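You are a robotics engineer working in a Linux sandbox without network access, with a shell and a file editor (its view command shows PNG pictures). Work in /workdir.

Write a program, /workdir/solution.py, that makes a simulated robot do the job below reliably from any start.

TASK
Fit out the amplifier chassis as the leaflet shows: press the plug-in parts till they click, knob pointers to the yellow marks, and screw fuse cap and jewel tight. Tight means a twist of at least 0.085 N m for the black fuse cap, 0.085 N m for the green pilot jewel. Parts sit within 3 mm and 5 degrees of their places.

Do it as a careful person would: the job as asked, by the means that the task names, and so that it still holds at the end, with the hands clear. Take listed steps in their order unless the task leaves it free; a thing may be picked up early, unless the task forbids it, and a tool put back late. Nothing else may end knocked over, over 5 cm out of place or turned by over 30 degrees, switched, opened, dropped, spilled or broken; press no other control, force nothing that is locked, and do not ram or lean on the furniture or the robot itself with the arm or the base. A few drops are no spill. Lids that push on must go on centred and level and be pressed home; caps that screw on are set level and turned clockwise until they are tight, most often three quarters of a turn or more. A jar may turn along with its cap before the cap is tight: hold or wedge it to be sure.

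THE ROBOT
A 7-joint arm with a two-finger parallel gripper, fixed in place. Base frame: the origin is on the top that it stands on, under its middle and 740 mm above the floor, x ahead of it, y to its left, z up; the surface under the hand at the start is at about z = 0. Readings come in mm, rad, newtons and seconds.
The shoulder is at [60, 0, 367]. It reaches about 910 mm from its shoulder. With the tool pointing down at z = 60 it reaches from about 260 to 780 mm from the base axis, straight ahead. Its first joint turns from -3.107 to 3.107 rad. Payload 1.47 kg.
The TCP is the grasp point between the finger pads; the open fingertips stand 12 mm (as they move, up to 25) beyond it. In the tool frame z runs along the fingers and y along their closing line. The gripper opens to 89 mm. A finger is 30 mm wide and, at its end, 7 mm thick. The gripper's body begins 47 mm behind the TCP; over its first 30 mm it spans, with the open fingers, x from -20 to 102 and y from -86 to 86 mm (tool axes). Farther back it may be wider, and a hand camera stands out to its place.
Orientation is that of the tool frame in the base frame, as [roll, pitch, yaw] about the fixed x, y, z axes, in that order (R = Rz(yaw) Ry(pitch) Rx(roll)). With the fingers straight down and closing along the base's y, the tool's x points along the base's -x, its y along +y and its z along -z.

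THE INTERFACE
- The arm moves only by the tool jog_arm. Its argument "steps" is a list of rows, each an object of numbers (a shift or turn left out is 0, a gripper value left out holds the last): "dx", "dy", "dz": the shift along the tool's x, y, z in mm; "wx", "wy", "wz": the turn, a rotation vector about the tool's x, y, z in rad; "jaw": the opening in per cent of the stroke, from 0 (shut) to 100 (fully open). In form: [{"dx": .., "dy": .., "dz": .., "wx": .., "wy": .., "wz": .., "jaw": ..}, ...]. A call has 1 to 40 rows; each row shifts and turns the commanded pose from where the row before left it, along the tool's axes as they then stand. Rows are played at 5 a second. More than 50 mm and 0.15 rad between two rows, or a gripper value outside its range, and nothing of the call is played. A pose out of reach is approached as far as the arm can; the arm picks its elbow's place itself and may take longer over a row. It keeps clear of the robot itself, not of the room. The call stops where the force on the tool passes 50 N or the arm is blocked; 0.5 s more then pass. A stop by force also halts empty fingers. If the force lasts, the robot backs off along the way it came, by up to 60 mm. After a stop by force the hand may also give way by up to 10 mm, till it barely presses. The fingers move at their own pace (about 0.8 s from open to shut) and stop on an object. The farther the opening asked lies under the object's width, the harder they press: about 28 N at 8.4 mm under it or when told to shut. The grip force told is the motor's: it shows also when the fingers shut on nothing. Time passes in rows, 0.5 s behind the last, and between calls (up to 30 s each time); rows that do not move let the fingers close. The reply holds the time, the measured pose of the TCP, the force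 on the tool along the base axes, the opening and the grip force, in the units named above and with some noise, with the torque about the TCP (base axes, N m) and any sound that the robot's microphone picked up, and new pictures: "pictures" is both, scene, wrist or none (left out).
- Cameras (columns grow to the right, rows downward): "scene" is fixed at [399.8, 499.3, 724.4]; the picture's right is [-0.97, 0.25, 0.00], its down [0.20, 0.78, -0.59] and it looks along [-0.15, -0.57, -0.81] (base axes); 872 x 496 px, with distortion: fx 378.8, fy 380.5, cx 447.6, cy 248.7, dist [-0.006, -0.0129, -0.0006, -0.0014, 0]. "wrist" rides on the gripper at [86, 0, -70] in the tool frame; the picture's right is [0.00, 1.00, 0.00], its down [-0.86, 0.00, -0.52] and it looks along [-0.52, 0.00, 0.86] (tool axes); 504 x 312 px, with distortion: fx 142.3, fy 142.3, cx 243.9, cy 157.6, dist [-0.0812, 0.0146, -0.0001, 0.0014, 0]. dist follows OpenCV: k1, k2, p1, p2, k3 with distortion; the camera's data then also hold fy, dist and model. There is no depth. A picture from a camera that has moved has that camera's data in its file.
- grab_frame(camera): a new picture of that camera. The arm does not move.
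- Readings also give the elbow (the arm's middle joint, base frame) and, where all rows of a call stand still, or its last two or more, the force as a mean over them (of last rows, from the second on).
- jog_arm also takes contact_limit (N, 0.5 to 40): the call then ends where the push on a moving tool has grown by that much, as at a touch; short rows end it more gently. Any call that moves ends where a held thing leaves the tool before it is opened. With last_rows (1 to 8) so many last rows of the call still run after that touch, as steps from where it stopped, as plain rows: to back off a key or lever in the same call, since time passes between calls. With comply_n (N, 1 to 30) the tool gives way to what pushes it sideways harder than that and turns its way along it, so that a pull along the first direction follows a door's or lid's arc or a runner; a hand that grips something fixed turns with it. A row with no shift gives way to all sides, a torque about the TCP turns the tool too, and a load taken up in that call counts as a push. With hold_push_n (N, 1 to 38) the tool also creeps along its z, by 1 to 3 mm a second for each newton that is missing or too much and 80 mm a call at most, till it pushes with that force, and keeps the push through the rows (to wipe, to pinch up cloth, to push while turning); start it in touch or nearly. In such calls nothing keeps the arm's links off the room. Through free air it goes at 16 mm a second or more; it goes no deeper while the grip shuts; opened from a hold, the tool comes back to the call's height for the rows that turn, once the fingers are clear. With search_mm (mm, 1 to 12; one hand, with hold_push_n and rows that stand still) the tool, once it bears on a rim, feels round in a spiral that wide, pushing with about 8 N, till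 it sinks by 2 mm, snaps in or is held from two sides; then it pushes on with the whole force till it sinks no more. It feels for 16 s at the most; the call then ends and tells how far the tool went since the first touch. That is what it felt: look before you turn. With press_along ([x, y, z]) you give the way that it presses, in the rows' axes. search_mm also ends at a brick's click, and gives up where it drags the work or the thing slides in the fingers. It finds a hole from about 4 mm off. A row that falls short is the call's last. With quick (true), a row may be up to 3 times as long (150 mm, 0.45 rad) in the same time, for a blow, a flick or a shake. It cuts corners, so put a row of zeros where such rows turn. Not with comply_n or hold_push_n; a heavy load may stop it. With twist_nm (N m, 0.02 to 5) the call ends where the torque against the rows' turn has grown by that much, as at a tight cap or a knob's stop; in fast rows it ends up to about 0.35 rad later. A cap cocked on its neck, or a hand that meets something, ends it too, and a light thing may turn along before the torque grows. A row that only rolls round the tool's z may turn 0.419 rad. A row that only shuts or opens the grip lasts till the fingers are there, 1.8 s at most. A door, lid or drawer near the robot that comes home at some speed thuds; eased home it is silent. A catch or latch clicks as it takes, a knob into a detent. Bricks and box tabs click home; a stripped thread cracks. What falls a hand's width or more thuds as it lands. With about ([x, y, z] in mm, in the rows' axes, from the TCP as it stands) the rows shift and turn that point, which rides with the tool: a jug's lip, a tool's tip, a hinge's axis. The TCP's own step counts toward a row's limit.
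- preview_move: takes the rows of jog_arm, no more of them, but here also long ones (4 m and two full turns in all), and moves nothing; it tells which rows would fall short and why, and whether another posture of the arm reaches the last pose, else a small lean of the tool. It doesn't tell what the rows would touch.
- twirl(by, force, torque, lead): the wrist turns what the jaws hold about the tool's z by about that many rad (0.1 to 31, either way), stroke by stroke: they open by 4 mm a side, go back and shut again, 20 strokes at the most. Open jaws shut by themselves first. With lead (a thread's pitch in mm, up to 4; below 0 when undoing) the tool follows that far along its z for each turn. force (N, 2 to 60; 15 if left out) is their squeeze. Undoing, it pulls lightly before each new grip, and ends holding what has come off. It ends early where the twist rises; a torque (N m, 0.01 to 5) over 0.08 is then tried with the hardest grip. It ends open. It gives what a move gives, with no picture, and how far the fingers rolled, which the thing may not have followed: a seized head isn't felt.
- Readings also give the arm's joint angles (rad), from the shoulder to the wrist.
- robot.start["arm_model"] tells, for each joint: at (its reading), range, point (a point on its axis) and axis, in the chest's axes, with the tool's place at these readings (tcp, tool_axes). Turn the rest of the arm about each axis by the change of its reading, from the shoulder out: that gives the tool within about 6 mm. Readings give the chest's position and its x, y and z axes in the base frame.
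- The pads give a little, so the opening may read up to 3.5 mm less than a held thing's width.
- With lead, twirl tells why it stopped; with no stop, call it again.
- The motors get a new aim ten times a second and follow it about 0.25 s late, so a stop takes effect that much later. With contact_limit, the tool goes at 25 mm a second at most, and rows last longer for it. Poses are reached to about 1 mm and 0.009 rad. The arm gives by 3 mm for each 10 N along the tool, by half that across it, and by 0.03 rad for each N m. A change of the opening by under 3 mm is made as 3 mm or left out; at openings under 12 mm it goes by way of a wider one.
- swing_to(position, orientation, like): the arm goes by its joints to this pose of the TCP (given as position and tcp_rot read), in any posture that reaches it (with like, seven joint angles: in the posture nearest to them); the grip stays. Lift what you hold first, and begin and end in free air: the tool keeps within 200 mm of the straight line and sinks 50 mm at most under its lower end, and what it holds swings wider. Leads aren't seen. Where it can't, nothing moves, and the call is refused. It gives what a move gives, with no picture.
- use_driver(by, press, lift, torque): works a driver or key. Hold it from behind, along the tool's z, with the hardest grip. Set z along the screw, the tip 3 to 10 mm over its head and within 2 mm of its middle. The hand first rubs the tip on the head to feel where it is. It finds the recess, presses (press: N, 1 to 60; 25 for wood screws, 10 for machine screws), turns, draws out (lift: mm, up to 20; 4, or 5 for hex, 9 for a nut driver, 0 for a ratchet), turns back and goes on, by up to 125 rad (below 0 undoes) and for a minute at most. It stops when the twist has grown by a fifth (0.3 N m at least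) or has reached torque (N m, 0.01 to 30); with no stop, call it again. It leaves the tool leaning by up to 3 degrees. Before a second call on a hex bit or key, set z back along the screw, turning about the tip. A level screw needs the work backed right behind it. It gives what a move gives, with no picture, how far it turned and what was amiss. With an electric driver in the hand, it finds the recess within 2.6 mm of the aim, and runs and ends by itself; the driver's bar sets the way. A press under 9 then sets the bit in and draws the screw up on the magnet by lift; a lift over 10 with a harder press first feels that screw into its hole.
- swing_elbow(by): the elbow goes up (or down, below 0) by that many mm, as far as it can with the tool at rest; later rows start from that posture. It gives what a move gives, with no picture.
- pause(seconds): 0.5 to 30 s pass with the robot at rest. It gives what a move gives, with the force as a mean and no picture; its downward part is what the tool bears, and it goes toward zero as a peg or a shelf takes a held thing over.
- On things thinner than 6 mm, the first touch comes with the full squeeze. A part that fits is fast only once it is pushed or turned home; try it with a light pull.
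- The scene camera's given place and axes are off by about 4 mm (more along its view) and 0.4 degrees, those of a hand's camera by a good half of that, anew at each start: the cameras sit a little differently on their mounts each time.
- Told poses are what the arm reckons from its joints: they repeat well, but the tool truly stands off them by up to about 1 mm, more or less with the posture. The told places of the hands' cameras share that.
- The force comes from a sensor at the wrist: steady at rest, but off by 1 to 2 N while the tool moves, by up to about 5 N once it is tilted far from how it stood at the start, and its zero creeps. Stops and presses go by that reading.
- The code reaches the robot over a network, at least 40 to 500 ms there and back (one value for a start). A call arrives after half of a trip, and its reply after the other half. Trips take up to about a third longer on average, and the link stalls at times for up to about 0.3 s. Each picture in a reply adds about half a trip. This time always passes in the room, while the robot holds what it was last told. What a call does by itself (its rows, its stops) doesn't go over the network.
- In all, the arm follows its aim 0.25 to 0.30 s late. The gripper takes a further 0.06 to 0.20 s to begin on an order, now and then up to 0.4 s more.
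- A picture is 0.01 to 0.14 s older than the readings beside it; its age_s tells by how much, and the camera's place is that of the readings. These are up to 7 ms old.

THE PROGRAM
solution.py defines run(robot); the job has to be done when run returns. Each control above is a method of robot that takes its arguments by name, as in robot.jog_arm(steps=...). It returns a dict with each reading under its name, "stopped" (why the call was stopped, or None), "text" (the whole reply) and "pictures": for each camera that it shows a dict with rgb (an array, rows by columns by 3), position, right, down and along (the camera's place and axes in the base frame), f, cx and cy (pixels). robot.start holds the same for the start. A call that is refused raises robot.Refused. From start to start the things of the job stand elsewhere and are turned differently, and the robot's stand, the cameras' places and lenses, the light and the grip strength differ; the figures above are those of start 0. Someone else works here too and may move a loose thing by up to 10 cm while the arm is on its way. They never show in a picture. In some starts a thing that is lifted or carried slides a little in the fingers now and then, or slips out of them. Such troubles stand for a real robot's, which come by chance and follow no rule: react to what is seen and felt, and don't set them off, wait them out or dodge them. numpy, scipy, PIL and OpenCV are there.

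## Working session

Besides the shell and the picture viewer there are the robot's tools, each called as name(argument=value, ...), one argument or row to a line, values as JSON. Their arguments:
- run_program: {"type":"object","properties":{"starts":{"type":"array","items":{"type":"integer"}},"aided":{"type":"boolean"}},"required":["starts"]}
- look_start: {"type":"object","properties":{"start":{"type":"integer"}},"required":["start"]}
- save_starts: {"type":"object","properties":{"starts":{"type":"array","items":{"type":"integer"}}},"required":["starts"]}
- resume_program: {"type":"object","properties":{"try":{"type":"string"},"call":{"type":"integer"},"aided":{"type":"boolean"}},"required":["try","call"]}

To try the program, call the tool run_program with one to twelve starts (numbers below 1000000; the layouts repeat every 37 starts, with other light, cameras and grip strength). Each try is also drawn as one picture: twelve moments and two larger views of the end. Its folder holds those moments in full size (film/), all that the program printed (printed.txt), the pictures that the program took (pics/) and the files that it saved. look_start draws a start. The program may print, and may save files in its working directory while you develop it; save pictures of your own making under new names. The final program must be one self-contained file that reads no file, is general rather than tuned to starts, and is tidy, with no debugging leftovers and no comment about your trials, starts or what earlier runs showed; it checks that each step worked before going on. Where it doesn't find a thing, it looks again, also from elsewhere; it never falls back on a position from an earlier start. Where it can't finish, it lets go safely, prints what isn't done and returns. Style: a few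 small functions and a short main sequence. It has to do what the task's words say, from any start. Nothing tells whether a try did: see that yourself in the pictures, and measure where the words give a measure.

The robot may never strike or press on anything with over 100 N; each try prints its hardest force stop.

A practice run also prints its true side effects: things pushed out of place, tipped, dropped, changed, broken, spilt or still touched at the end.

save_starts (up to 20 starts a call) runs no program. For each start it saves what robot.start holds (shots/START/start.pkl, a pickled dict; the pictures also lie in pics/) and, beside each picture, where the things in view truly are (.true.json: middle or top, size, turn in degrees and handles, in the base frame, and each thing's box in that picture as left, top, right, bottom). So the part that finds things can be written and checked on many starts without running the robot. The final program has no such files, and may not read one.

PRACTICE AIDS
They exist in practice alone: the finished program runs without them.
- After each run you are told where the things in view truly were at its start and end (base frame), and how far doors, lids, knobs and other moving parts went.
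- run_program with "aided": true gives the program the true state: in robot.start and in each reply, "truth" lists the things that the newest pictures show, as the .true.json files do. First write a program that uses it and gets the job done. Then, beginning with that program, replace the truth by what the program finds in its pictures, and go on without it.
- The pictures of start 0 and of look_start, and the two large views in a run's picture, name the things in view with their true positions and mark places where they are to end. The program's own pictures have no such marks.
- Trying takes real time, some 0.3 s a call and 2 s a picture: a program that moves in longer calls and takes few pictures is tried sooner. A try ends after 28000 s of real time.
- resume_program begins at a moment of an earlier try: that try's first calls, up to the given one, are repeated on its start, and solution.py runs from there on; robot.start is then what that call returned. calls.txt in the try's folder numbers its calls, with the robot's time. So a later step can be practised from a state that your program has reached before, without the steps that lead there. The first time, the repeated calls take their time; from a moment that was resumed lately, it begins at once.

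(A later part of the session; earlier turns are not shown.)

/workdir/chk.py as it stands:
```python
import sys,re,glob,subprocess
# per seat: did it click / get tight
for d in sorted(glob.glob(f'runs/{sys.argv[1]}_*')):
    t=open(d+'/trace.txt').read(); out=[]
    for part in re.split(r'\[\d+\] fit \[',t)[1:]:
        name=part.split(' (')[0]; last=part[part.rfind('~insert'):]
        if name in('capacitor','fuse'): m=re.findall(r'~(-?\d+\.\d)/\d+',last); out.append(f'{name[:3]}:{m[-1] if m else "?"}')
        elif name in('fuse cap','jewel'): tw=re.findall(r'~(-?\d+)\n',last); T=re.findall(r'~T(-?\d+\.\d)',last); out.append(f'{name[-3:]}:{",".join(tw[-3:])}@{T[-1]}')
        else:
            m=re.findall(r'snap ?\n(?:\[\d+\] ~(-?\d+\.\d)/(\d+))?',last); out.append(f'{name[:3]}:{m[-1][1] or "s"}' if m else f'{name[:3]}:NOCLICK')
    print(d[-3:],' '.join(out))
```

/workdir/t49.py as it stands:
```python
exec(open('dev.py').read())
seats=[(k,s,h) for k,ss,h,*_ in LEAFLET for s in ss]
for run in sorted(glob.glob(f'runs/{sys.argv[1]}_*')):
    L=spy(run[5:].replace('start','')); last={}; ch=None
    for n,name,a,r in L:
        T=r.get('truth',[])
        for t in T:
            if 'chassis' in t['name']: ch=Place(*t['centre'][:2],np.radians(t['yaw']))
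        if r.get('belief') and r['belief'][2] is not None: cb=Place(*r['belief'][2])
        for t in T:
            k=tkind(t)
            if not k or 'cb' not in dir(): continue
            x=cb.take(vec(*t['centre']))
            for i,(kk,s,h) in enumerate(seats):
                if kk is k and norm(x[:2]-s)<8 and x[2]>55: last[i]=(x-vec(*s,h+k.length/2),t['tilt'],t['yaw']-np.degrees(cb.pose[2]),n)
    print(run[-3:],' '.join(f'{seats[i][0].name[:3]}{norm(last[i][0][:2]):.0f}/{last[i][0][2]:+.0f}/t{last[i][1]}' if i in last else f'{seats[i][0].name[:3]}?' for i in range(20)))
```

run_program(
  starts=[185,186,187,188,189,190,191,192,193,194,195,196],
  aided=true,
)

```text
start 185: the program ran to its end; ended at 3477 s after 1509 calls; force stops 0; side effects: none; picture: runs/037_start185/film.png
truly, at the start (base frame, mm): amplifier chassis middle [365.0, 27.0, 51.0], turned -136.0 degrees; blue filter capacitor middle [212.0, -226.0, 49.0], turned -74.0 degrees; blue filter capacitor middle [137.0, -250.0, 49.0], turned 139.0 degrees; white cartridge fuse middle [158.0, -120.0, 21.0], turned -135.0 degrees; black-based output valve middle [289.0, -251.0, 53.0], turned -135.0 degrees; black-based output valve middle [249.0, -291.0, 53.0], turned -135.0 degrees; brown-based rectifier valve middle [113.0, -371.0, 18.0], turned 167.0 degrees; preamp valve middle [833.0, 123.0, 11.0], turned -180.0 degrees; screening can middle [786.0, 172.0, 14.0], turned -55.0 degrees; preamp valve middle [642.0, 192.0, 41.0], turned -135.0 degrees; screening can middle [667.0, 164.0, 32.0], turned 175.0 degrees; preamp valve middle [602.0, 152.0, 41.0], turned -135.0 degrees; screening can middle [651.0, 89.0, 32.0], turned -162.0 degrees; cream pointer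 knob middle [639.0, 276.0, 28.0], turned -100.0 degrees; cream pointer knob middle [543.0, 174.0, 28.0], turned 95.0 degrees; cream pointer knob middle [556.0, 401.0, 10.0], turned -133.0 degrees
truly, at the end (base frame, mm): amplifier chassis middle [365.0, 27.0, 51.0], turned -136.0 degrees; blue filter capacitor middle [346.0, 14.0, 83.0], turned 6.0 degrees; blue filter capacitor middle [300.0, -30.0, 83.0], turned -134.0 degrees; black-based output valve middle [412.0, -17.0, 100.0], turned -102.0 degrees; black-based output valve middle [458.0, 28.0, 100.0], turned -55.0 degrees; brown-based rectifier valve middle [364.0, -64.0, 103.0], turned -73.0 degrees; screening can middle [395.0, 60.0, 84.0], turned -174.0 degrees; screening can middle [474.0, 137.0, 84.0], turned -164.0 degrees; screening can middle [435.0, 99.0, 84.0], turned -131.0 degrees; cream pointer knob middle [427.0, 185.0, 65.0], turned -136.0 degrees; cream pointer knob middle [348.0, 108.0, 65.0], turned -135.0 degrees; cream pointer knob middle [309.0, 70.0, 65.0], turned -135.0 degrees; cream pointer knob middle [388.0, 147.0, 65.0], turned -135.0 degrees; red link plug middle [248.0, -71.0, 66.0], turned -72.0 degrees; black fuse cap middle [206.0, -28.0, 75.0], turned 7.0 degrees; green pilot jewel middle [255.0, 17.0, 72.0], turned -52.0 degrees
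Trouble with the fuse cap: the fuse cap has moved.
Trouble with the knob: the arm the held thing left the tool; the commanded pose is now the measured one.
Trouble with the knob: the arm stopped in row 5: the held thing left the tool; the commanded pose is now the measured one.
The chassis is fitted out.

start 186: the program ran to its end; ended at 2789 s after 1273 calls; force stops 0; side effects: none; picture: runs/037_start186/film.png
truly, at the start (base frame, mm): amplifier chassis middle [258.0, 82.0, 51.0], turned -93.0 degrees; blue filter capacitor middle [318.0, -173.0, 49.0], turned -90.0 degrees; blue filter capacitor middle [399.0, -357.0, 31.0], turned -90.0 degrees; white cartridge fuse middle [197.0, -173.0, 21.0], turned -90.0 degrees; black-based output valve middle [382.0, -173.0, 53.0], turned -90.0 degrees; black-based output valve middle [382.0, -230.0, 53.0], turned -90.0 degrees; brown-based rectifier valve middle [297.0, -400.0, 18.0], turned -113.0 degrees; preamp valve middle [464.0, 467.0, 10.0], turned 57.0 degrees; screening can middle [440.0, 422.0, 14.0], turned 167.0 degrees; preamp valve middle [318.0, 390.0, 41.0], turned -90.0 degrees; screening can middle [382.0, 390.0, 50.0], turned -90.0 degrees; preamp valve middle [318.0, 333.0, 41.0], turned -90.0 degrees; screening can middle [382.0, 333.0, 50.0], turned -90.0 degrees; cream pointer knob middle [257.0, 447.0, 28.0], turned -55.0 degrees; cream pointer knob middle [276.0, 310.0, 28.0], turned -82.0 degrees; cream pointer knob middle [130.0, 374.0, 10.0], turned 134.0 degrees
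truly, at the end (base frame, mm): amplifier chassis middle [258.0, 82.0, 51.0], turned -93.0 degrees; blue filter capacitor middle [251.0, 60.0, 83.0], turned -145.0 degrees; blue filter capacitor middle [247.0, -5.0, 83.0], turned -145.0 degrees; black-based output valve middle [325.0, 146.0, 100.0], turned -26.0 degrees; black-based output valve middle [322.0, 81.0, 100.0], turned -39.0 degrees; brown-based rectifier valve middle [318.0, 14.0, 103.0], turned 40.0 degrees; screening can middle [257.0, 127.0, 84.0], turned -135.0 degrees; screening can middle [263.0, 237.0, 84.0], turned -71.0 degrees; screening can middle [260.0, 182.0, 84.0], turned -72.0 degrees; cream pointer knob middle [196.0, 240.0, 65.0], turned -93.0 degrees; cream pointer knob middle [190.0, 130.0, 65.0], turned -92.0 degrees; cream pointer knob middle [193.0, 185.0, 65.0], turned -93.0 degrees; cream pointer knob middle [187.0, 75.0, 65.0], turned -93.0 degrees; red link plug middle [237.0, -70.0, 66.0], turned -56.0 degrees; black fuse cap middle [177.0, -66.0, 75.0], turned 29.0 degrees; green pilot jewel middle [183.0, 1.0, 72.0], turned 13.0 degrees
The chassis is fitted out.

start 187: the program ran to its end; ended at 2671 s after 1375 calls; force stops 0; side effects: none; picture: runs/037_start187/film.png
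truly, at the start (base frame, mm): amplifier chassis middle [318.0, -64.0, 51.0], turned -135.0 degrees; blue filter capacitor middle [189.0, -261.0, 49.0], turned 54.0 degrees; blue filter capacitor middle [95.0, -461.0, 31.0], turned 17.0 degrees; white cartridge fuse middle [88.0, -191.0, 21.0], turned -135.0 degrees; black-based output valve middle [218.0, -322.0, 53.0], turned -135.0 degrees; black-based output valve middle [178.0, -362.0, 53.0], turned -135.0 degrees; brown-based rectifier valve middle [-5.0, -405.0, 18.0], turned -24.0 degrees; preamp valve middle [755.0, 109.0, 11.0], turned -94.0 degrees; screening can middle [657.0, 144.0, 32.0], turned 108.0 degrees; preamp valve middle [571.0, 122.0, 41.0], turned -135.0 degrees; screening can middle [614.0, 103.0, 32.0], turned 94.0 degrees; screening can middle [553.0, 5.0, 28.0], turned -151.0 degrees; cream pointer knob middle [569.0, 205.0, 28.0], turned -100.0 degrees; cream pointer knob middle [488.0, 124.0, 28.0], turned -155.0 degrees; cream pointer knob middle [499.0, 231.0, 28.0], turned -29.0 degrees; cream pointer knob middle [399.0, 206.0, 10.0], turned -25.0 degrees
truly, at the end (base frame, mm): amplifier chassis middle [318.0, -64.0, 51.0], turned -135.0 degrees; blue filter capacitor middle [300.0, -76.0, 83.0], turned -151.0 degrees; blue filter capacitor middle [253.0, -122.0, 83.0], turned -67.0 degrees; black-based output valve middle [412.0, -61.0, 100.0], turned -119.0 degrees; black-based output valve middle [366.0, -107.0, 100.0], turned -87.0 degrees; brown-based rectifier valve middle [318.0, -154.0, 103.0], turned -125.0 degrees; screening can middle [387.0, 9.0, 84.0], turned 34.0 degrees; screening can middle [426.0, 48.0, 84.0], turned -8.0 degrees; screening can middle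 [348.0, -30.0, 84.0], turned 141.0 degrees; cream pointer knob middle [301.0, 18.0, 65.0], turned -136.0 degrees; cream pointer knob middle [339.0, 57.0, 65.0], turned -134.0 degrees; cream pointer knob middle [378.0, 95.0, 65.0], turned -135.0 degrees; cream pointer knob middle [262.0, -21.0, 65.0], turned -138.0 degrees; red link plug middle [203.0, -163.0, 66.0], turned -147.0 degrees; black fuse cap middle [160.0, -120.0, 75.0], turned -108.0 degrees; green pilot jewel middle [209.0, -74.0, 72.0], turned -56.0 degrees
Trouble with the preamp valve: the preamp valve has moved.
The chassis is fitted out.

start 188: the program ran to its end; ended at 2241 s after 1129 calls; force stops 0; side effects: none; picture: runs/037_start188/film.png
truly, at the start (base frame, mm): amplifier chassis middle [346.0, -110.0, 51.0], turned -133.0 degrees; blue filter capacitor middle [174.0, -263.0, 49.0], turned -97.0 degrees; blue filter capacitor middle [78.0, -451.0, 31.0], turned -57.0 degrees; white cartridge fuse middle [88.0, -191.0, 21.0], turned -135.0 degrees; black-based output valve middle [218.0, -322.0, 53.0], turned -135.0 degrees; black-based output valve middle [178.0, -362.0, 53.0], turned -135.0 degrees; brown-based rectifier valve middle [138.0, -402.0, 56.0], turned -135.0 degrees; preamp valve middle [612.0, 162.0, 41.0], turned -135.0 degrees; screening can middle [675.0, 174.0, 14.0], turned 65.0 degrees; preamp valve middle [571.0, 122.0, 41.0], turned -135.0 degrees; screening can middle [601.0, 88.0, 32.0], turned 6.0 degrees; preamp valve middle [531.0, 81.0, 41.0], turned -135.0 degrees; screening can middle [576.0, 36.0, 50.0], turned -135.0 degrees; cream pointer knob middle [569.0, 205.0, 28.0], turned -100.0 degrees; cream pointer knob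 middle [488.0, 124.0, 28.0], turned -155.0 degrees; cream pointer knob middle [530.0, 309.0, 10.0], turned 97.0 degrees
truly, at the end (base frame, mm): amplifier chassis middle [346.0, -109.0, 51.0], turned -133.0 degrees; blue filter capacitor middle [282.0, -170.0, 83.0], turned -78.0 degrees; blue filter capacitor middle [327.0, -121.0, 83.0], turned 22.0 degrees; black-based output valve middle [394.0, -151.0, 100.0], turned -56.0 degrees; black-based output valve middle [439.0, -104.0, 100.0], turned -144.0 degrees; brown-based rectifier valve middle [348.0, -200.0, 103.0], turned -102.0 degrees; screening can middle [374.0, -75.0, 84.0], turned -78.0 degrees; screening can middle [412.0, -35.0, 84.0], turned -88.0 degrees; screening can middle [450.0, 5.0, 84.0], turned -65.0 degrees; cream pointer knob middle [401.0, 51.0, 65.0], turned -133.0 degrees; cream pointer knob middle [288.0, -69.0, 65.0], turned -134.0 degrees; cream pointer knob middle [326.0, -29.0, 65.0], turned -134.0 degrees; cream pointer knob middle [363.0, 11.0, 65.0], turned -133.0 degrees; red link plug middle [232.0, -212.0, 66.0], turned -136.0 degrees; black fuse cap middle [189.0, -170.0, 75.0], turned 82.0 degrees; green pilot jewel middle [236.0, -123.0, 72.0], turned -96.0 degrees
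The chassis is fitted out.

start 189: the program ran to its end; ended at 2574 s after 1272 calls; force stops 0; side effects: none; picture: runs/037_start189/film.png
truly, at the start (base frame, mm): amplifier chassis middle [270.0, 280.0, 51.0], turned -90.0 degrees; blue filter capacitor middle [325.0, 39.0, 49.0], turned 28.0 degrees; blue filter capacitor middle [384.0, -170.0, 31.0], turned -90.0 degrees; white cartridge fuse middle [197.0, 27.0, 21.0], turned -90.0 degrees; black-based output valve middle [413.0, 103.0, 16.0], turned -78.0 degrees; black-based output valve middle [382.0, -30.0, 53.0], turned -90.0 degrees; brown-based rectifier valve middle [382.0, -87.0, 56.0], turned -90.0 degrees; preamp valve middle [431.0, 585.0, 11.0], turned 90.0 degrees; screening can middle [431.0, 716.0, 14.0], turned 11.0 degrees; preamp valve middle [331.0, 487.0, 11.0], turned -16.0 degrees; screening can middle [382.0, 590.0, 50.0], turned -90.0 degrees; preamp valve middle [318.0, 533.0, 41.0], turned -90.0 degrees; screening can middle [382.0, 533.0, 50.0], turned -90.0 degrees; cream pointer knob middle [257.0, 647.0, 28.0], turned -55.0 degrees; cream pointer knob middle [225.0, 508.0, 28.0], turned -161.0 degrees; cream pointer knob middle [142.0, 645.0, 10.0], turned -121.0 degrees
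truly, at the end (base frame, mm): amplifier chassis middle [270.0, 280.0, 51.0], turned -90.0 degrees; blue filter capacitor middle [264.0, 258.0, 83.0], turned -150.0 degrees; blue filter capacitor middle [264.0, 193.0, 83.0], turned -26.0 degrees; black-based output valve middle [334.0, 283.0, 100.0], turned -23.0 degrees; black-based output valve middle [334.0, 348.0, 100.0], turned -54.0 degrees; brown-based rectifier valve middle [334.0, 216.0, 103.0], turned 5.0 degrees; screening can middle [267.0, 325.0, 84.0], turned 19.0 degrees; screening can middle [267.0, 435.0, 84.0], turned -86.0 degrees; screening can middle [267.0, 380.0, 84.0], turned -86.0 degrees; cream pointer knob middle [200.0, 435.0, 65.0], turned -89.0 degrees; cream pointer knob middle [200.0, 380.0, 65.0], turned -90.0 degrees; cream pointer knob middle [200.0, 325.0, 65.0], turned -92.0 degrees; cream pointer knob middle [200.0, 270.0, 65.0], turned -91.0 degrees; red link plug middle [257.0, 128.0, 66.0], turned -161.0 degrees; black fuse cap middle [197.0, 128.0, 75.0], turned -76.0 degrees; green pilot jewel middle [200.0, 195.0, 72.0], turned -14.0 degrees
The chassis is fitted out.

start 190: the program ran to its end; ended at 3074 s after 1409 calls; force stops 0; side effects: none; picture: runs/037_start190/film.png
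truly, at the start (base frame, mm): amplifier chassis middle [270.0, 180.0, 51.0], turned -90.0 degrees; blue filter capacitor middle [332.0, -125.0, 49.0], turned 143.0 degrees; blue filter capacitor middle [251.0, -200.0, 49.0], turned 61.0 degrees; white cartridge fuse middle [197.0, -73.0, 21.0], turned -90.0 degrees; black-based output valve middle [413.0, 1.0, 16.0], turned -67.0 degrees; black-based output valve middle [382.0, -130.0, 53.0], turned -90.0 degrees; brown-based rectifier valve middle [398.0, -243.0, 18.0], turned -121.0 degrees; preamp valve middle [454.0, 506.0, 11.0], turned -147.0 degrees; screening can middle [449.0, 610.0, 14.0], turned 41.0 degrees; preamp valve middle [318.0, 490.0, 41.0], turned -90.0 degrees; screening can middle [382.0, 490.0, 50.0], turned -90.0 degrees; preamp valve middle [348.0, 390.0, 11.0], turned -12.0 degrees; screening can middle [403.0, 408.0, 32.0], turned 73.0 degrees; cream pointer knob middle [257.0, 547.0, 28.0], turned -55.0 degrees; cream pointer knob middle [244.0, 422.0, 28.0], turned 104.0 degrees; cream pointer knob middle [115.0, 550.0, 12.0], turned -10.0 degrees
truly, at the end (base frame, mm): amplifier chassis middle [270.0, 180.0, 51.0], turned -90.0 degrees; blue filter capacitor middle [264.0, 158.0, 83.0], turned -152.0 degrees; blue filter capacitor middle [265.0, 93.0, 83.0], turned 124.0 degrees; black-based output valve middle [334.0, 183.0, 100.0], turned -84.0 degrees; black-based output valve middle [334.0, 248.0, 100.0], turned 127.0 degrees; brown-based rectifier valve middle [334.0, 116.0, 103.0], turned -76.0 degrees; screening can middle [267.0, 225.0, 84.0], turned -31.0 degrees; screening can middle [267.0, 335.0, 84.0], turned -72.0 degrees; screening can middle [267.0, 280.0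, 84.0], turned -30.0 degrees; cream pointer knob middle [200.0, 335.0, 65.0], turned -89.0 degrees; cream pointer knob middle [200.0, 280.0, 65.0], turned -89.0 degrees; cream pointer knob middle [200.0, 170.0, 65.0], turned -89.0 degrees; cream pointer knob middle [200.0, 225.0, 65.0], turned -91.0 degrees; red link plug middle [258.0, 28.0, 66.0], turned -41.0 degrees; black fuse cap middle [198.0, 28.0, 75.0], turned 47.0 degrees; green pilot jewel middle [200.0, 95.0, 72.0], turned -4.0 degrees
The chassis is fitted out.

start 191: the program ran to its end; ended at 2369 s after 1159 calls; force stops 0; side effects: none; picture: runs/037_start191/film.png
truly, at the start (base frame, mm): amplifier chassis middle [312.0, 175.0, 51.0], turned -87.0 degrees; blue filter capacitor middle [308.0, -56.0, 49.0], turned -33.0 degrees; blue filter capacitor middle [240.0, -281.0, 31.0], turned 150.0 degrees; white cartridge fuse middle [197.0, -73.0, 21.0], turned -90.0 degrees; black-based output valve middle [382.0, -73.0, 53.0], turned -90.0 degrees; black-based output valve middle [382.0, -130.0, 53.0], turned -90.0 degrees; brown-based rectifier valve middle [320.0, -272.0, 18.0], turned -113.0 degrees; preamp valve middle [449.0, 465.0, 11.0], turned 29.0 degrees; screening can middle [476.0, 641.0, 14.0], turned 26.0 degrees; preamp valve middle [318.0, 490.0, 41.0], turned -90.0 degrees; screening can middle [382.0, 490.0, 50.0], turned -90.0 degrees; preamp valve middle [318.0, 433.0, 41.0], turned -90.0 degrees; screening can middle [382.0, 433.0, 50.0], turned -90.0 degrees; cream pointer knob middle [257.0, 547.0, 28.0], turned -55.0 degrees; cream pointer knob middle [215.0, 489.0, 28.0], turned -47.0 degrees; cream pointer knob middle [125.0, 554.0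, 10.0], turned -72.0 degrees
truly, at the end (base frame, mm): amplifier chassis middle [311.0, 175.0, 51.0], turned -87.0 degrees; blue filter capacitor middle [307.0, 152.0, 83.0], turned -29.0 degrees; blue filter capacitor middle [311.0, 88.0, 83.0], turned -12.0 degrees; black-based output valve middle [375.0, 181.0, 100.0], turned -55.0 degrees; black-based output valve middle [372.0, 246.0, 100.0], turned -26.0 degrees; brown-based rectifier valve middle [378.0, 114.0, 103.0], turned -17.0 degrees; screening can middle [306.0, 219.0, 84.0], turned -150.0 degrees; screening can middle [303.0, 274.0, 84.0], turned -117.0 degrees; screening can middle [301.0, 329.0, 84.0], turned -56.0 degrees; cream pointer knob middle [234.0, 326.0, 65.0], turned -88.0 degrees; cream pointer knob middle [236.0, 271.0, 65.0], turned -88.0 degrees; cream pointer knob middle [239.0, 216.0, 65.0], turned -88.0 degrees; cream pointer knob middle [242.0, 161.0, 65.0], turned -88.0 degrees; red link plug middle [306.0, 22.0, 67.0], turned -85.0 degrees; black fuse cap middle [247.0, 19.0, 75.0], turned 167.0 degrees; green pilot jewel middle [246.0, 86.0, 72.0], turned 50.0 degrees
Trouble with the jewel: the jewel has moved.
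The chassis is fitted out.

start 192: the program ran to its end; ended at 2533 s after 1263 calls; force stops 0; side effects: none; picture: runs/037_start192/film.png
truly, at the start (base frame, mm): amplifier chassis middle [270.0, 280.0, 51.0], turned -90.0 degrees; blue filter capacitor middle [396.0, 35.0, 49.0], turned 96.0 degrees; blue filter capacitor middle [327.0, -134.0, 31.0], turned 169.0 degrees; white cartridge fuse middle [197.0, 27.0, 21.0], turned -90.0 degrees; black-based output valve middle [413.0, 89.0, 16.0], turned 128.0 degrees; black-based output valve middle [382.0, -30.0, 53.0], turned -90.0 degrees; brown-based rectifier valve middle [395.0, -196.0, 18.0], turned -121.0 degrees; preamp valve middle [329.0, 726.0, 11.0], turned 150.0 degrees; screening can middle [389.0, 733.0, 14.0], turned -65.0 degrees; preamp valve middle [318.0, 590.0, 41.0], turned -90.0 degrees; screening can middle [382.0, 590.0, 50.0], turned -90.0 degrees; preamp valve middle [318.0, 533.0, 41.0], turned -90.0 degrees; screening can middle [382.0, 533.0, 50.0], turned -90.0 degrees; cream pointer knob middle [257.0, 647.0, 28.0], turned -55.0 degrees; cream pointer knob middle [257.0, 533.0, 28.0], turned -110.0 degrees; cream pointer knob middle [139.0, 637.0, 10.0], turned -7.0 degrees
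truly, at the end (base frame, mm): amplifier chassis middle [270.0, 280.0, 51.0], turned -90.0 degrees; blue filter capacitor middle [265.0, 193.0, 83.0], turned 158.0 degrees; blue filter capacitor middle [265.0, 257.0, 83.0], turned 5.0 degrees; black-based output valve middle [334.0, 283.0, 100.0], turned -20.0 degrees; black-based output valve middle [334.0, 348.0, 100.0], turned 110.0 degrees; brown-based rectifier valve middle [334.0, 216.0, 103.0], turned -16.0 degrees; screening can middle [267.0, 325.0, 84.0], turned 89.0 degrees; screening can middle [267.0, 380.0, 84.0], turned -83.0 degrees; screening can middle [267.0, 435.0, 84.0], turned -72.0 degrees; cream pointer knob middle [200.0, 325.0, 65.0], turned -90.0 degrees; cream pointer knob middle [200.0, 435.0, 65.0], turned -91.0 degrees; cream pointer knob middle [200.0, 380.0, 65.0], turned -89.0 degrees; cream pointer knob middle [200.0, 270.0, 65.0], turned -92.0 degrees; red link plug middle [257.0, 128.0, 66.0], turned 50.0 degrees; black fuse cap middle [197.0, 128.0, 75.0], turned -74.0 degrees; green pilot jewel middle [200.0, 195.0, 72.0], turned -62.0 degrees
The chassis is fitted out.

start 193: the program ran to its end; ended at 2682 s after 1260 calls; force stops 0; side effects: none; picture: runs/037_start193/film.png
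truly, at the start (base frame, mm): amplifier chassis middle [292.0, 72.0, 51.0], turned -95.0 degrees; blue filter capacitor middle [314.0, -221.0, 49.0], turned 134.0 degrees; blue filter capacitor middle [257.0, -362.0, 31.0], turned 42.0 degrees; white cartridge fuse middle [197.0, -173.0, 21.0], turned -90.0 degrees; black-based output valve middle [382.0, -173.0, 53.0], turned -90.0 degrees; black-based output valve middle [382.0, -230.0, 53.0], turned -90.0 degrees; brown-based rectifier valve middle [393.0, -353.0, 18.0], turned -103.0 degrees; preamp valve middle [342.0, 494.0, 11.0], turned -12.0 degrees; screening can middle [464.0, 395.0, 14.0], turned -31.0 degrees; preamp valve middle [318.0, 390.0, 41.0], turned -90.0 degrees; screening can middle [382.0, 390.0, 50.0], turned -90.0 degrees; preamp valve middle [318.0, 333.0, 41.0], turned -90.0 degrees; screening can middle [382.0, 333.0, 50.0], turned -90.0 degrees; cream pointer knob middle [257.0, 447.0, 28.0], turned -55.0 degrees; cream pointer knob middle [253.0, 309.0, 28.0], turned -73.0 degrees; cream pointer knob middle [115.0, 404.0, 10.0], turned 175.0 degrees
truly, at the end (base frame, mm): amplifier chassis middle [292.0, 72.0, 51.0], turned -95.0 degrees; blue filter capacitor middle [284.0, 51.0, 83.0], turned -41.0 degrees; blue filter capacitor middle [279.0, -14.0, 83.0], turned -15.0 degrees; black-based output valve middle [356.0, 69.0, 100.0], turned -41.0 degrees; black-based output valve middle [361.0, 134.0, 100.0], turned -10.0 degrees; brown-based rectifier valve middle [350.0, 2.0, 103.0], turned -78.0 degrees; screening can middle [293.0, 117.0, 84.0], turned 53.0 degrees; screening can middle [298.0, 172.0, 84.0], turned -93.0 degrees; screening can middle [303.0, 227.0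, 84.0], turned -57.0 degrees; cream pointer knob middle [236.0, 233.0, 65.0], turned -97.0 degrees; cream pointer knob middle [226.0, 123.0, 65.0], turned -94.0 degrees; cream pointer knob middle [231.0, 178.0, 65.0], turned -97.0 degrees; cream pointer knob middle [221.0, 68.0, 65.0], turned -95.0 degrees; red link plug middle [266.0, -78.0, 66.0], turned -71.0 degrees; black fuse cap middle [206.0, -73.0, 75.0], turned 120.0 degrees; green pilot jewel middle [214.0, -6.0, 72.0], turned -172.0 degrees
The chassis is fitted out.

start 194: the program ran to its end; ended at 2569 s after 1297 calls; force stops 0; side effects: none; picture: runs/037_start194/film.png
truly, at the start (base frame, mm): amplifier chassis middle [270.0, 180.0, 51.0], turned -90.0 degrees; blue filter capacitor middle [335.0, -149.0, 49.0], turned 90.0 degrees; blue filter capacitor middle [388.0, -258.0, 31.0], turned -41.0 degrees; white cartridge fuse middle [197.0, -73.0, 21.0], turned -90.0 degrees; black-based output valve middle [382.0, -73.0, 53.0], turned -90.0 degrees; black-based output valve middle [382.0, -130.0, 53.0], turned -90.0 degrees; brown-based rectifier valve middle [285.0, -278.0, 18.0], turned -95.0 degrees; preamp valve middle [413.0, 612.0, 11.0], turned 31.0 degrees; screening can middle [465.0, 542.0, 14.0], turned 0.0 degrees; preamp valve middle [318.0, 490.0, 41.0], turned -90.0 degrees; screening can middle [334.0, 386.0, 14.0], turned -90.0 degrees; preamp valve middle [400.0, 379.0, 11.0], turned -140.0 degrees; screening can middle [391.0, 449.0, 32.0], turned -163.0 degrees; cream pointer knob middle [257.0, 547.0, 28.0], turned -55.0 degrees; cream pointer knob middle [171.0, 412.0, 28.0], turned 97.0 degrees; cream pointer knob middle [115.0, 566.0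, 10.0], turned -13.0 degrees
truly, at the end (base frame, mm): amplifier chassis middle [270.0, 180.0, 51.0], turned -90.0 degrees; blue filter capacitor middle [264.0, 158.0, 83.0], turned 154.0 degrees; blue filter capacitor middle [264.0, 93.0, 83.0], turned 24.0 degrees; black-based output valve middle [334.0, 183.0, 100.0], turned -39.0 degrees; black-based output valve middle [334.0, 248.0, 100.0], turned 19.0 degrees; brown-based rectifier valve middle [334.0, 116.0, 103.0], turned -95.0 degrees; screening can middle [267.0, 335.0, 84.0], turned 160.0 degrees; screening can middle [267.0, 225.0, 84.0], turned -157.0 degrees; screening can middle [267.0, 280.0, 84.0], turned -37.0 degrees; cream pointer knob middle [200.0, 335.0, 65.0], turned -90.0 degrees; cream pointer knob middle [200.0, 280.0, 65.0], turned -90.0 degrees; cream pointer knob middle [200.0, 170.0, 65.0], turned -90.0 degrees; cream pointer knob middle [200.0, 225.0, 65.0], turned -87.0 degrees; red link plug middle [258.0, 28.0, 66.0], turned -40.0 degrees; black fuse cap middle [198.0, 28.0, 75.0], turned -15.0 degrees; green pilot jewel middle [200.0, 95.0, 72.0], turned 5.0 degrees
Trouble with the rectifier valve: there is no free way for the arm.
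The chassis is fitted out.

start 195: the program ran to its end; ended at 3088 s after 1639 calls; force stops 0; side effects: none; picture: runs/037_start195/film.png
truly, at the start (base frame, mm): amplifier chassis middle [245.0, 175.0, 51.0], turned -95.0 degrees; blue filter capacitor middle [307.0, -126.0, 49.0], turned 53.0 degrees; blue filter capacitor middle [409.0, -252.0, 31.0], turned 121.0 degrees; white cartridge fuse middle [197.0, -73.0, 21.0], turned -90.0 degrees; black-based output valve middle [382.0, -73.0, 53.0], turned -90.0 degrees; black-based output valve middle [382.0, -130.0, 53.0], turned -90.0 degrees; brown-based rectifier valve middle [272.0, -298.0, 18.0], turned -19.0 degrees; preamp valve middle [443.0, 605.0, 11.0], turned 31.0 degrees; screening can middle [385.0, 631.0, 14.0], turned 32.0 degrees; preamp valve middle [318.0, 490.0, 41.0], turned -90.0 degrees; screening can middle [382.0, 490.0, 50.0], turned -90.0 degrees; preamp valve middle [318.0, 433.0, 41.0], turned -90.0 degrees; screening can middle [422.0, 391.0, 14.0], turned -48.0 degrees; cream pointer knob middle [257.0, 547.0, 28.0], turned -55.0 degrees; cream pointer knob middle [177.0, 408.0, 28.0], turned -30.0 degrees; cream pointer knob middle [101.0, 444.0, 10.0], turned -49.0 degrees
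truly, at the end (base frame, mm): amplifier chassis middle [245.0, 176.0, 51.0], turned -95.0 degrees; blue filter capacitor middle [238.0, 155.0, 83.0], turned -138.0 degrees; blue filter capacitor middle [233.0, 90.0, 83.0], turned -110.0 degrees; black-based output valve middle [315.0, 238.0, 100.0], turned 5.0 degrees; black-based output valve middle [309.0, 173.0, 100.0], turned -24.0 degrees; brown-based rectifier valve middle [303.0, 106.0, 103.0], turned -158.0 degrees; screening can middle [246.0, 221.0, 84.0], turned -129.0 degrees; screening can middle [255.0, 330.0, 84.0], turned -88.0 degrees; screening can middle [250.0, 276.0, 84.0], turned -59.0 degrees; cream pointer knob middle [188.0, 336.0, 65.0], turned -95.0 degrees; cream pointer knob middle [184.0, 281.0, 65.0], turned -97.0 degrees; cream pointer knob middle [179.0, 227.0, 65.0], turned -97.0 degrees; cream pointer knob middle [174.0, 172.0, 65.0], turned -97.0 degrees; red link plug middle [220.0, 25.0, 66.0], turned 20.0 degrees; black fuse cap middle [160.0, 30.0, 75.0], turned -26.0 degrees; green pilot jewel middle [168.0, 97.0, 72.0], turned 60.0 degrees
The chassis is fitted out.

start 196: the program ran to its end; ended at 2830 s after 1356 calls; force stops 0; side effects: none; picture: runs/037_start196/film.png
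truly, at the start (base frame, mm): amplifier chassis middle [270.0, 230.0, 51.0], turned -90.0 degrees; blue filter capacitor middle [336.0, -48.0, 49.0], turned 167.0 degrees; blue filter capacitor middle [354.0, -236.0, 31.0], turned -14.0 degrees; white cartridge fuse middle [197.0, -23.0, 21.0], turned -90.0 degrees; black-based output valve middle [382.0, -23.0, 53.0], turned -90.0 degrees; black-based output valve middle [382.0, -80.0, 53.0], turned -90.0 degrees; brown-based rectifier valve middle [257.0, -238.0, 18.0], turned -164.0 degrees; preamp valve middle [431.0, 575.0, 11.0], turned -97.0 degrees; screening can middle [419.0, 671.0, 14.0], turned 61.0 degrees; preamp valve middle [318.0, 540.0, 41.0], turned -90.0 degrees; screening can middle [392.0, 462.0, 32.0], turned 76.0 degrees; preamp valve middle [318.0, 483.0, 41.0], turned -90.0 degrees; screening can middle [405.0, 403.0, 14.0], turned -31.0 degrees; cream pointer knob middle [257.0, 597.0, 28.0], turned -55.0 degrees; cream pointer knob middle [256.0, 457.0, 28.0], turned -80.0 degrees; cream pointer knob middle [153.0, 514.0, 12.0], turned 86.0 degrees
truly, at the end (base frame, mm): amplifier chassis middle [270.0, 230.0, 51.0], turned -90.0 degrees; blue filter capacitor middle [265.0, 208.0, 83.0], turned -129.0 degrees; blue filter capacitor middle [264.0, 143.0, 83.0], turned -71.0 degrees; black-based output valve middle [334.0, 233.0, 100.0], turned -26.0 degrees; black-based output valve middle [334.0, 298.0, 100.0], turned 155.0 degrees; brown-based rectifier valve middle [334.0, 166.0, 103.0], turned -39.0 degrees; screening can middle [267.0, 385.0, 84.0], turned 76.0 degrees; screening can middle [267.0, 330.0, 84.0], turned -11.0 degrees; screening can middle [267.0, 275.0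, 84.0], turned -56.0 degrees; cream pointer knob middle [200.0, 385.0, 65.0], turned -90.0 degrees; cream pointer knob middle [200.0, 330.0, 65.0], turned -90.0 degrees; cream pointer knob middle [200.0, 220.0, 65.0], turned -91.0 degrees; cream pointer knob middle [200.0, 275.0, 65.0], turned -91.0 degrees; red link plug middle [258.0, 78.0, 66.0], turned -24.0 degrees; black fuse cap middle [198.0, 78.0, 75.0], turned 165.0 degrees; green pilot jewel middle [200.0, 145.0, 72.0], turned -51.0 degrees
The chassis is fitted out.
```

```bash
cd /workdir && export OMP_NUM_THREADS=1 OPENBLAS_NUM_THREADS=1 && tail -n 2 /tmp/c48c.log | cut -c1-60; python3 chk.py 037 | cut -c1-250; python3 t49.py 037 | cut -c1-250; grep -h "!!\|##\|end " runs/037_*/trace.txt | cut -c1-170
```

```text
42750 3244 0.187 0.0 [0 0 0 0 0 0 0 0 0 0 0 0 0 0 0 0]
45000 3389 0.186 0.0 [0 0 0 0 0 0 0 0 0 0 0 0 0 0 0 0]
185 out:16 out:19 rec:14 cap:0.5 cap:0.2 pre:s pre:7 pre:5 scr:25 scr:29 scr:22 lin:s fus:-0.5 cap:7,16,18@-0.0 pil:13 wel:14,14,15@0.4 kno:25 kno:23 kno:34 kno:16
186 out:11 out:12 rec:12 cap:0.2 cap:0.4 pre:12 pre:7 pre:10 scr:31 scr:s scr:28 lin:17 fus:-0.3 cap:11,16,14@0.1 pil:22 wel:12,12,14@2.0 kno:38 kno:30 kno:18 kno:35
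187 out:14 out:13 rec:16 cap:0.0 cap:0.2 pre:13 pre:8 pre:12 scr:32 scr:30 scr:22 lin:16 fus:0.1 cap:11,12,16@0.2 pil:35 wel:13,12,15@0.4 kno:17 kno:28 kno:23 kno:29
188 out:16 out:15 rec:16 cap:0.4 cap:-0.1 pre:s pre:6 pre:12 scr:16 scr:25 scr:18 lin:16 fus:-0.1 cap:11,12,16@0.7 pil:28 wel:9,16,17@0.6 kno:30 kno:31 kno:16 kno:33
189 out:14 out:18 rec:13 cap:0.0 cap:0.1 pre:8 pre:8 pre:7 scr:18 scr:16 scr:s lin:14 fus:0.0 cap:11,14,12@0.2 pil:31 wel:10,14,14@0.4 kno:32 kno:30 kno:18 kno:26
190 out:13 out:16 rec:12 cap:0.6 cap:0.5 pre:8 pre:7 pre:13 scr:24 scr:31 scr:24 lin:15 fus:-0.4 cap:8,14,15@-0.0 pil:16 wel:12,14,13@0.5 kno:25 kno:23 kno:34 kno:25
191 out:16 out:15 rec:15 cap:0.4 cap:0.3 pre:8 pre:s pre:11 scr:16 scr:17 scr:30 lin:18 fus:0.2 cap:13,13,14@0.1 pil:24 wel:12,13,14@0.6 kno:30 kno:18 kno:35 kno:22
192 out:13 out:17 rec:13 cap:0.3 cap:0.4 pre:11 pre:10 pre:7 scr:34 scr:27 scr:30 lin:24 fus:0.1 cap:13,13,15@0.2 pil:25 wel:12,13,14@0.6 kno:18 kno:32 kno:25 kno:35
193 out:13 out:12 rec:12 cap:0.3 cap:0.4 pre:13 pre:s pre:s scr:17 scr:15 scr:20 lin:16 fus:0.1 cap:14,12,14@0.3 pil:36 wel:14,15,10@0.8 kno:19 kno:28 kno:19 kno:32
194 out:13 out:12 rec:15 cap:0.1 cap:0.3 pre:7 pre:16 pre:13 scr:29 scr:32 scr:31 lin:16 fus:-0.2 cap:13,17,15@0.3 pil:s wel:13,12,14@0.6 kno:28 kno:22 kno:29 kno:26
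195 out:16 out:15 rec:13 cap:0.3 cap:0.4 pre:12 pre:10 pre:13 scr:25 scr:32 scr:s lin:18 fus:-1.7 cap:14,13,16@-1.3 pil:18 wel:12,12,14@1.2 kno:34 kno:21 kno:25 kno:NOCLICK
196 out:15 out:16 rec:15 cap:0.3 cap:0.2 pre:7 pre:9 pre:15 scr:25 scr:17 scr:s lin:12 fus:0.2 cap:10,14,13@0.2 pil:28 wel:17,17,16@0.6 kno:20 kno:30 kno:17 kno:16
185 out1/+0/t0 out1/+0/t0 rec1/+0/t0 cap1/+0/t0 cap2/+0/t0 pre1/+1/t0 pre2/+1/t0 pre1/+1/t0 scr1/+1/t0 scr2/+1/t0 scr1/+1/t0 lin? fus1/+0/t0 fus? pil? jew? kno2/+1/t0 kno2/+1/t0 kno2/+1/t0 kno2/+1/t0
186 out1/+0/t0 out1/+0/t0 rec1/+0/t0 cap1/+0/t0 cap0/+0/t0 pre1/+1/t0 pre1/+1/t0 pre1/+1/t0 scr1/+1/t0 scr1/+1/t0 scr1/+1/t0 lin? fus1/+0/t0 fus? pil? jew? kno0/+1/t0 kno1/+1/t0 kno1/+1/t0 kno?
187 out1/+0/t0 out1/+0/t0 rec1/+0/t0 cap2/+0/t0 cap1/+0/t0 pre1/+1/t0 pre1/+1/t1 pre0/+1/t1 scr1/+1/t0 scr1/+1/t0 scr1/+1/t0 lin? fus0/+0/t0 fus? pil? jew? kno2/+1/t0 kno1/+1/t0 kno2/+1/t0 kno2/+1/t0
188 out1/+0/t0 out1/+0/t0 rec1/+0/t0 cap0/+0/t0 cap2/+0/t0 pre2/+1/t1 pre2/+1/t0 pre2/+1/t0 scr2/+1/t0 scr2/+1/t0 scr2/+1/t0 lin? fus1/+0/t0 fus? pil? jew? kno2/+1/t0 kno? kno2/+1/t0 kno3/+1/t0
189 out1/+0/t0 out1/+0/t0 rec1/+0/t0 cap1/+0/t0 cap1/+0/t0 pre1/+1/t0 pre1/+1/t0 pre1/+1/t1 scr1/+1/t0 scr1/+1/t0 scr1/+1/t0 lin? fus2/+0/t0 fus? pil? jew? kno2/+1/t0 kno2/+1/t0 kno2/+1/t0 kno?
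190 out1/+0/t0 out1/+0/t0 rec1/+0/t0 cap2/+0/t0 cap1/+0/t0 pre1/+1/t0 pre1/+1/t0 pre1/+1/t1 scr1/+1/t0 scr1/+1/t0 scr1/+1/t0 lin? fus2/+0/t0 fus? pil? jew? kno1/+1/t0 kno1/+1/t0 kno1/+1/t0 kno1/+1/t0
191 out1/+0/t0 out1/+0/t0 rec1/+0/t0 cap2/+0/t0 cap1/+0/t0 pre2/+1/t0 pre2/+1/t1 pre1/+1/t1 scr2/+1/t0 scr2/+1/t0 scr2/+1/t0 lin? fus1/+0/t0 fus? pil? jew? kno2/+1/t0 kno2/+1/t0 kno2/+1/t0 kno2/+1/t0
192 out1/+0/t0 out1/+0/t0 rec1/+0/t0 cap2/+0/t0 cap2/+0/t0 pre1/+1/t0 pre1/+1/t0 pre1/+1/t0 scr1/+1/t0 scr1/+1/t0 scr1/+1/t0 lin? fus1/+0/t0 fus? pil? jew? kno2/+1/t0 kno2/+1/t0 kno2/+1/t0 kno2/+1/t0
193 out1/+0/t0 out1/+0/t0 rec2/+0/t0 cap1/+0/t0 cap1/+0/t0 pre1/+1/t0 pre1/+1/t0 pre1/+2/t1 scr1/+1/t0 scr1/+1/t0 scr1/+1/t0 lin? fus2/+0/t0 fus? pil? jew? kno1/+1/t0 kno1/+1/t0 kno1/+1/t0 kno?
194 out2/+0/t0 out2/+0/t0 rec2/+0/t0 cap2/+0/t0 cap2/+0/t0 pre2/+1/t0 pre2/+1/t1 pre2/+1/t1 scr2/+1/t0 scr2/+1/t0 scr2/+1/t0 lin? fus2/+0/t0 fus? pil? jew? kno1/+1/t0 kno1/+1/t0 kno1/+1/t0 kno1/+1/t0
195 out1/+0/t0 out2/+0/t0 rec2/+0/t0 cap1/+0/t0 cap1/+0/t0 pre2/+1/t0 pre1/+1/t0 pre1/+2/t0 scr2/+1/t0 scr1/+1/t0 scr1/+1/t0 lin? fus2/+0/t0 fus? pil? jew? kno1/+1/t0 kno2/+1/t0 kno1/+1/t0 kno?
196 out1/+0/t0 out1/+0/t0 rec1/+0/t0 cap1/+0/t0 cap2/+0/t0 pre1/+1/t1 pre1/+1/t0 pre1/+1/t0 scr1/+1/t0 scr1/+1/t0 scr1/+1/t0 lin? fus2/+0/t0 fus? pil? jew? kno1/+1/t0 kno1/+1/t0 kno? kno1/+1/t0
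[696] !! take the fuse cap has moved
[1191] ## thud the held thing left the tool; the commanded pose is now the measured one [553.9 393.3 236.5]
[1191] !! put the arm the held thing left the tool; the commanded pose is now the measured one
[1367] ##  stopped in row 5: the held thing left the tool; the commanded pose is now the measured one [608.3 512.1  54.2]
[1367] !! take the arm stopped in row 5: the held thing left the tool; the commanded pose is now the measured one
[1509] end 67 min, cpu 194 s, rss 216 MB
[468] take <screening can [440.1 422.1  14.4] [-0.24, -0.97, 0.0] s0.79 v0.0> (lean 180 w64.0 o78 send h0 r1.1) [446.  420.7  35.9] tilt0
[477] put <screening can [ 92.7 531.7  14.4] [-1.0, 0.0, 0.0] s1.00 v0.0> (lean 180 w64.0 o78 send h0 r1.1) [ 92.7 525.7  35.9] tilt0
[1273] end 56 min, cpu 199 s, rss 216 MB
[310] !! take the preamp valve has moved
[381] take <preamp valve [491.9  53.2  10.5] [-0.65, 0.76, 0.0] s0.35 v0.0> (lean 90 w59.3 o73 send h0 r1.5) [493.5  54.6  22.3] tilt0
[391] put <preamp valve [423.9 312.4  10.5] [0.0, 1.0, 0.0] s1.00 v0.0> (lean 90 w59.3 o73 send h0 r1.5) [425.9 312.5  22.3] tilt0
[755] take <fuse cap [ 116.1 -439.7   10.3] [0.69, -0.73, 0.0] s0.59 v0.0> (lean 180 w28.0 o42 send h0 r1.2) [ 111.7 -443.8   33.3] tilt0
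[764] put <fuse cap [  26.7 -479.    10.3] [-0.0, -1.0, 0.0] s1.00 v0.0> (lean 180 w28.0 o42 send h0 r1.2) [  20.7 -479.    33.3] tilt0
[1375] end 53 min, cpu 141 s, rss 216 MB
[426] take <screening can [671.8 176.8  14.4] [0.9, -0.45, 0.0] s0.73 v0.0> (lean -90 w64.0 o78 send h0 r1.3) [678.1 189.4  36. ] tilt15
[435] put <screening can [  36.8 -476.4   14.4] [-0.5, -0.87, 0.0] s1.00 v0.0> (lean -90 w64.0 o78 send h0 r1.3) [  43.8 -480.4   38.9] tilt0
[1129] end 46 min, cpu 129 s, rss 217 MB
[283] take <preamp valve [431.2 585.3  10.5] [-0.02, 1.0, 0.0] s0.70 v0.0> (lean -90 w59.0 o73 send h0 r1.5) [435.2 585.4  25.3] tilt0
[293] put <preamp valve [ 78.8 480.9  10.5] [0.5, -0.87, 0.0] s1.00 v0.0> (lean -90 w59.0 o73 send h0 r1.5) [ 75.3 478.9  25.3] tilt0
[357] take <preamp valve [331.  486.4  10.5] [0.95, -0.32, 0.0] s0.49 v0.0> (lean -90 w57.8 o73 send h0 r3.1) [330.8 488.5  28.6] tilt0
[366] put <preamp valve [ 78.8 480.9  10.5] [1.0, -0.0, 0.0] s1.00 v0.0> (lean -90 w57.8 o73 send h0 r3.1) [ 78.1 482.7  28.6] tilt0
[1272] end 51 min, cpu 136 s, rss 217 MB
[376] take <preamp valve [349.9 389.5  10.5] [0.98, -0.19, 0.0] s0.55 v0.0> (lean -90 w59.3 o73 send h0 r1.6) [349.1 383.1  25.3] tilt0
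[385] put <preamp valve [ 79.9 479.4  10.5] [0.0, 1.0, 0.0] s1.00 v0.0> (lean -90 w59.3 o73 send h0 r1.6) [ 85.9 479.9  25.3] tilt0
[1409] end 58 min, cpu 156 s, rss 219 MB
[457] take <screening can [474.2 642.6  14.4] [0.43, -0.9, 0.0] s0.68 v0.0> (lean 180 w64.0 o78 send h0 r1.1) [469.2 640.2  35.2] tilt15
[467] put <screening can [ 422.7 -319.6   14.4] [0.87, 0.5, 0.0] s1.00 v0.0> (lean 180 w64.0 o78 send h0 r1.1) [ 422.7 -319.6   35.9] tilt0
[791] !! take the jewel has moved
[1159] end 48 min, cpu 133 s, rss 218 MB
[1263] end 50 min, cpu 139 s, rss 229 MB
[310] take <preamp valve [344.  494.4  10.5] [0.98, -0.19, 0.0] s0.65 v0.0> (lean -90 w59.0 o73 send h0 r1.5) [345.6 502.3  25.3] tilt0
[319] put <preamp valve [163.4 565.4  10.5] [0.5, 0.87, 0.0] s1.00 v0.0> (lean -90 w59.0 o73 send h0 r1.5) [156.4 569.4  25.3] tilt0
[455] take <screening can [462.9 394.5  14.4] [0.55, 0.84, 0.0] s0.68 v0.0> (lean -90 w64.0 o78 send h0 r1.3) [451.  402.1  36. ] tilt15
[465] put <screening can [163.4 565.4  14.4] [-0.87, -0.5, 0.0] s1.00 v0.0> (lean -90 w64.0 o78 send h0 r1.3) [167.4 558.5  38.9] tilt0
[1260] end 53 min, cpu 147 s, rss 218 MB
[140] !! take there is no free way for the arm
[621] take <screening can [335.6 385.9  14.4] [-1.0, -0.05, 0.0] s0.63 v0.0> (lean -90 w65.9 o78 send h0 r1.2) [336.  386.1  35.4] tilt0
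[630] put <screening can [ 417.3 -322.3   14.4] [0.87, 0.5, 0.0] s1.00 v0.0> (lean -90 w65.9 o78 send h0 r1.2) [ 417.3 -322.3   35.4] tilt0
[1297] end 51 min, cpu 149 s, rss 222 MB
[444] take <screening can [423.1 391.4  14.4] [-0.77, -0.64, 0.0] s0.68 v0.0> (lean 180 w64.0 o78 send h0 r1.1) [422.9 391.6  36.7] tilt15
[453] put <screening can [ 85.1 551.2  14.4] [-0.87, 0.5, 0.0] s1.00 v0.0> (lean 180 w64.0 o78 send h0 r1.1) [ 88.1 556.3  35.9] tilt0
[1618] ## snap stopped in row 30: the force on the tool changed by as much as was asked; the commanded po [174.5 173.1  98.3]
[1639] end 65 min, cpu 146 s, rss 218 MB
[325] take <preamp valve [431.4 573.8  10.5] [-0.15, -0.99, 0.0] s0.68 v0.0> (lean 90 w59.4 o73 send h0 r1.8) [435.4 573.7  25.3] tilt0
[335] put <preamp valve [ 80.4 470.7  10.5] [-1.0, 0.0, 0.0] s1.00 v0.0> (lean 90 w59.4 o73 send h0 r1.8) [ 81.  466.7  25.3] tilt0
[399] take <screening can [419.6 670.4  14.4] [-0.87, 0.49, 0.0] s0.63 v0.0> (lean -90 w64.0 o78 send h0 r1.1) [417.8 667.2  35.7] tilt15
[409] put <screening can [ 80.4 470.7  14.4] [0.5, -0.87, 0.0] s1.00 v0.0> (lean -90 w64.0 o78 send h0 r1.1) [ 78.7 469.7  35.9] tilt0
[681] take <fuse cap [ 338.3 -185.5   10.3] [-0.97, -0.22, 0.0] s0.57 v0.0> (lean 180 w28.0 o42 send h0 r1.2) [ 339.6 -191.4   33.3] tilt0
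[692] put <fuse cap [ 439.8 -269.6   10.3] [0.0, 1.0, 0.0] s1.00 v0.0> (lean 180 w28.0 o42 send h0 r1.2) [ 433.8 -269.6   33.3] tilt0
[1356] end 56 min, cpu 162 s, rss 216 MB
```

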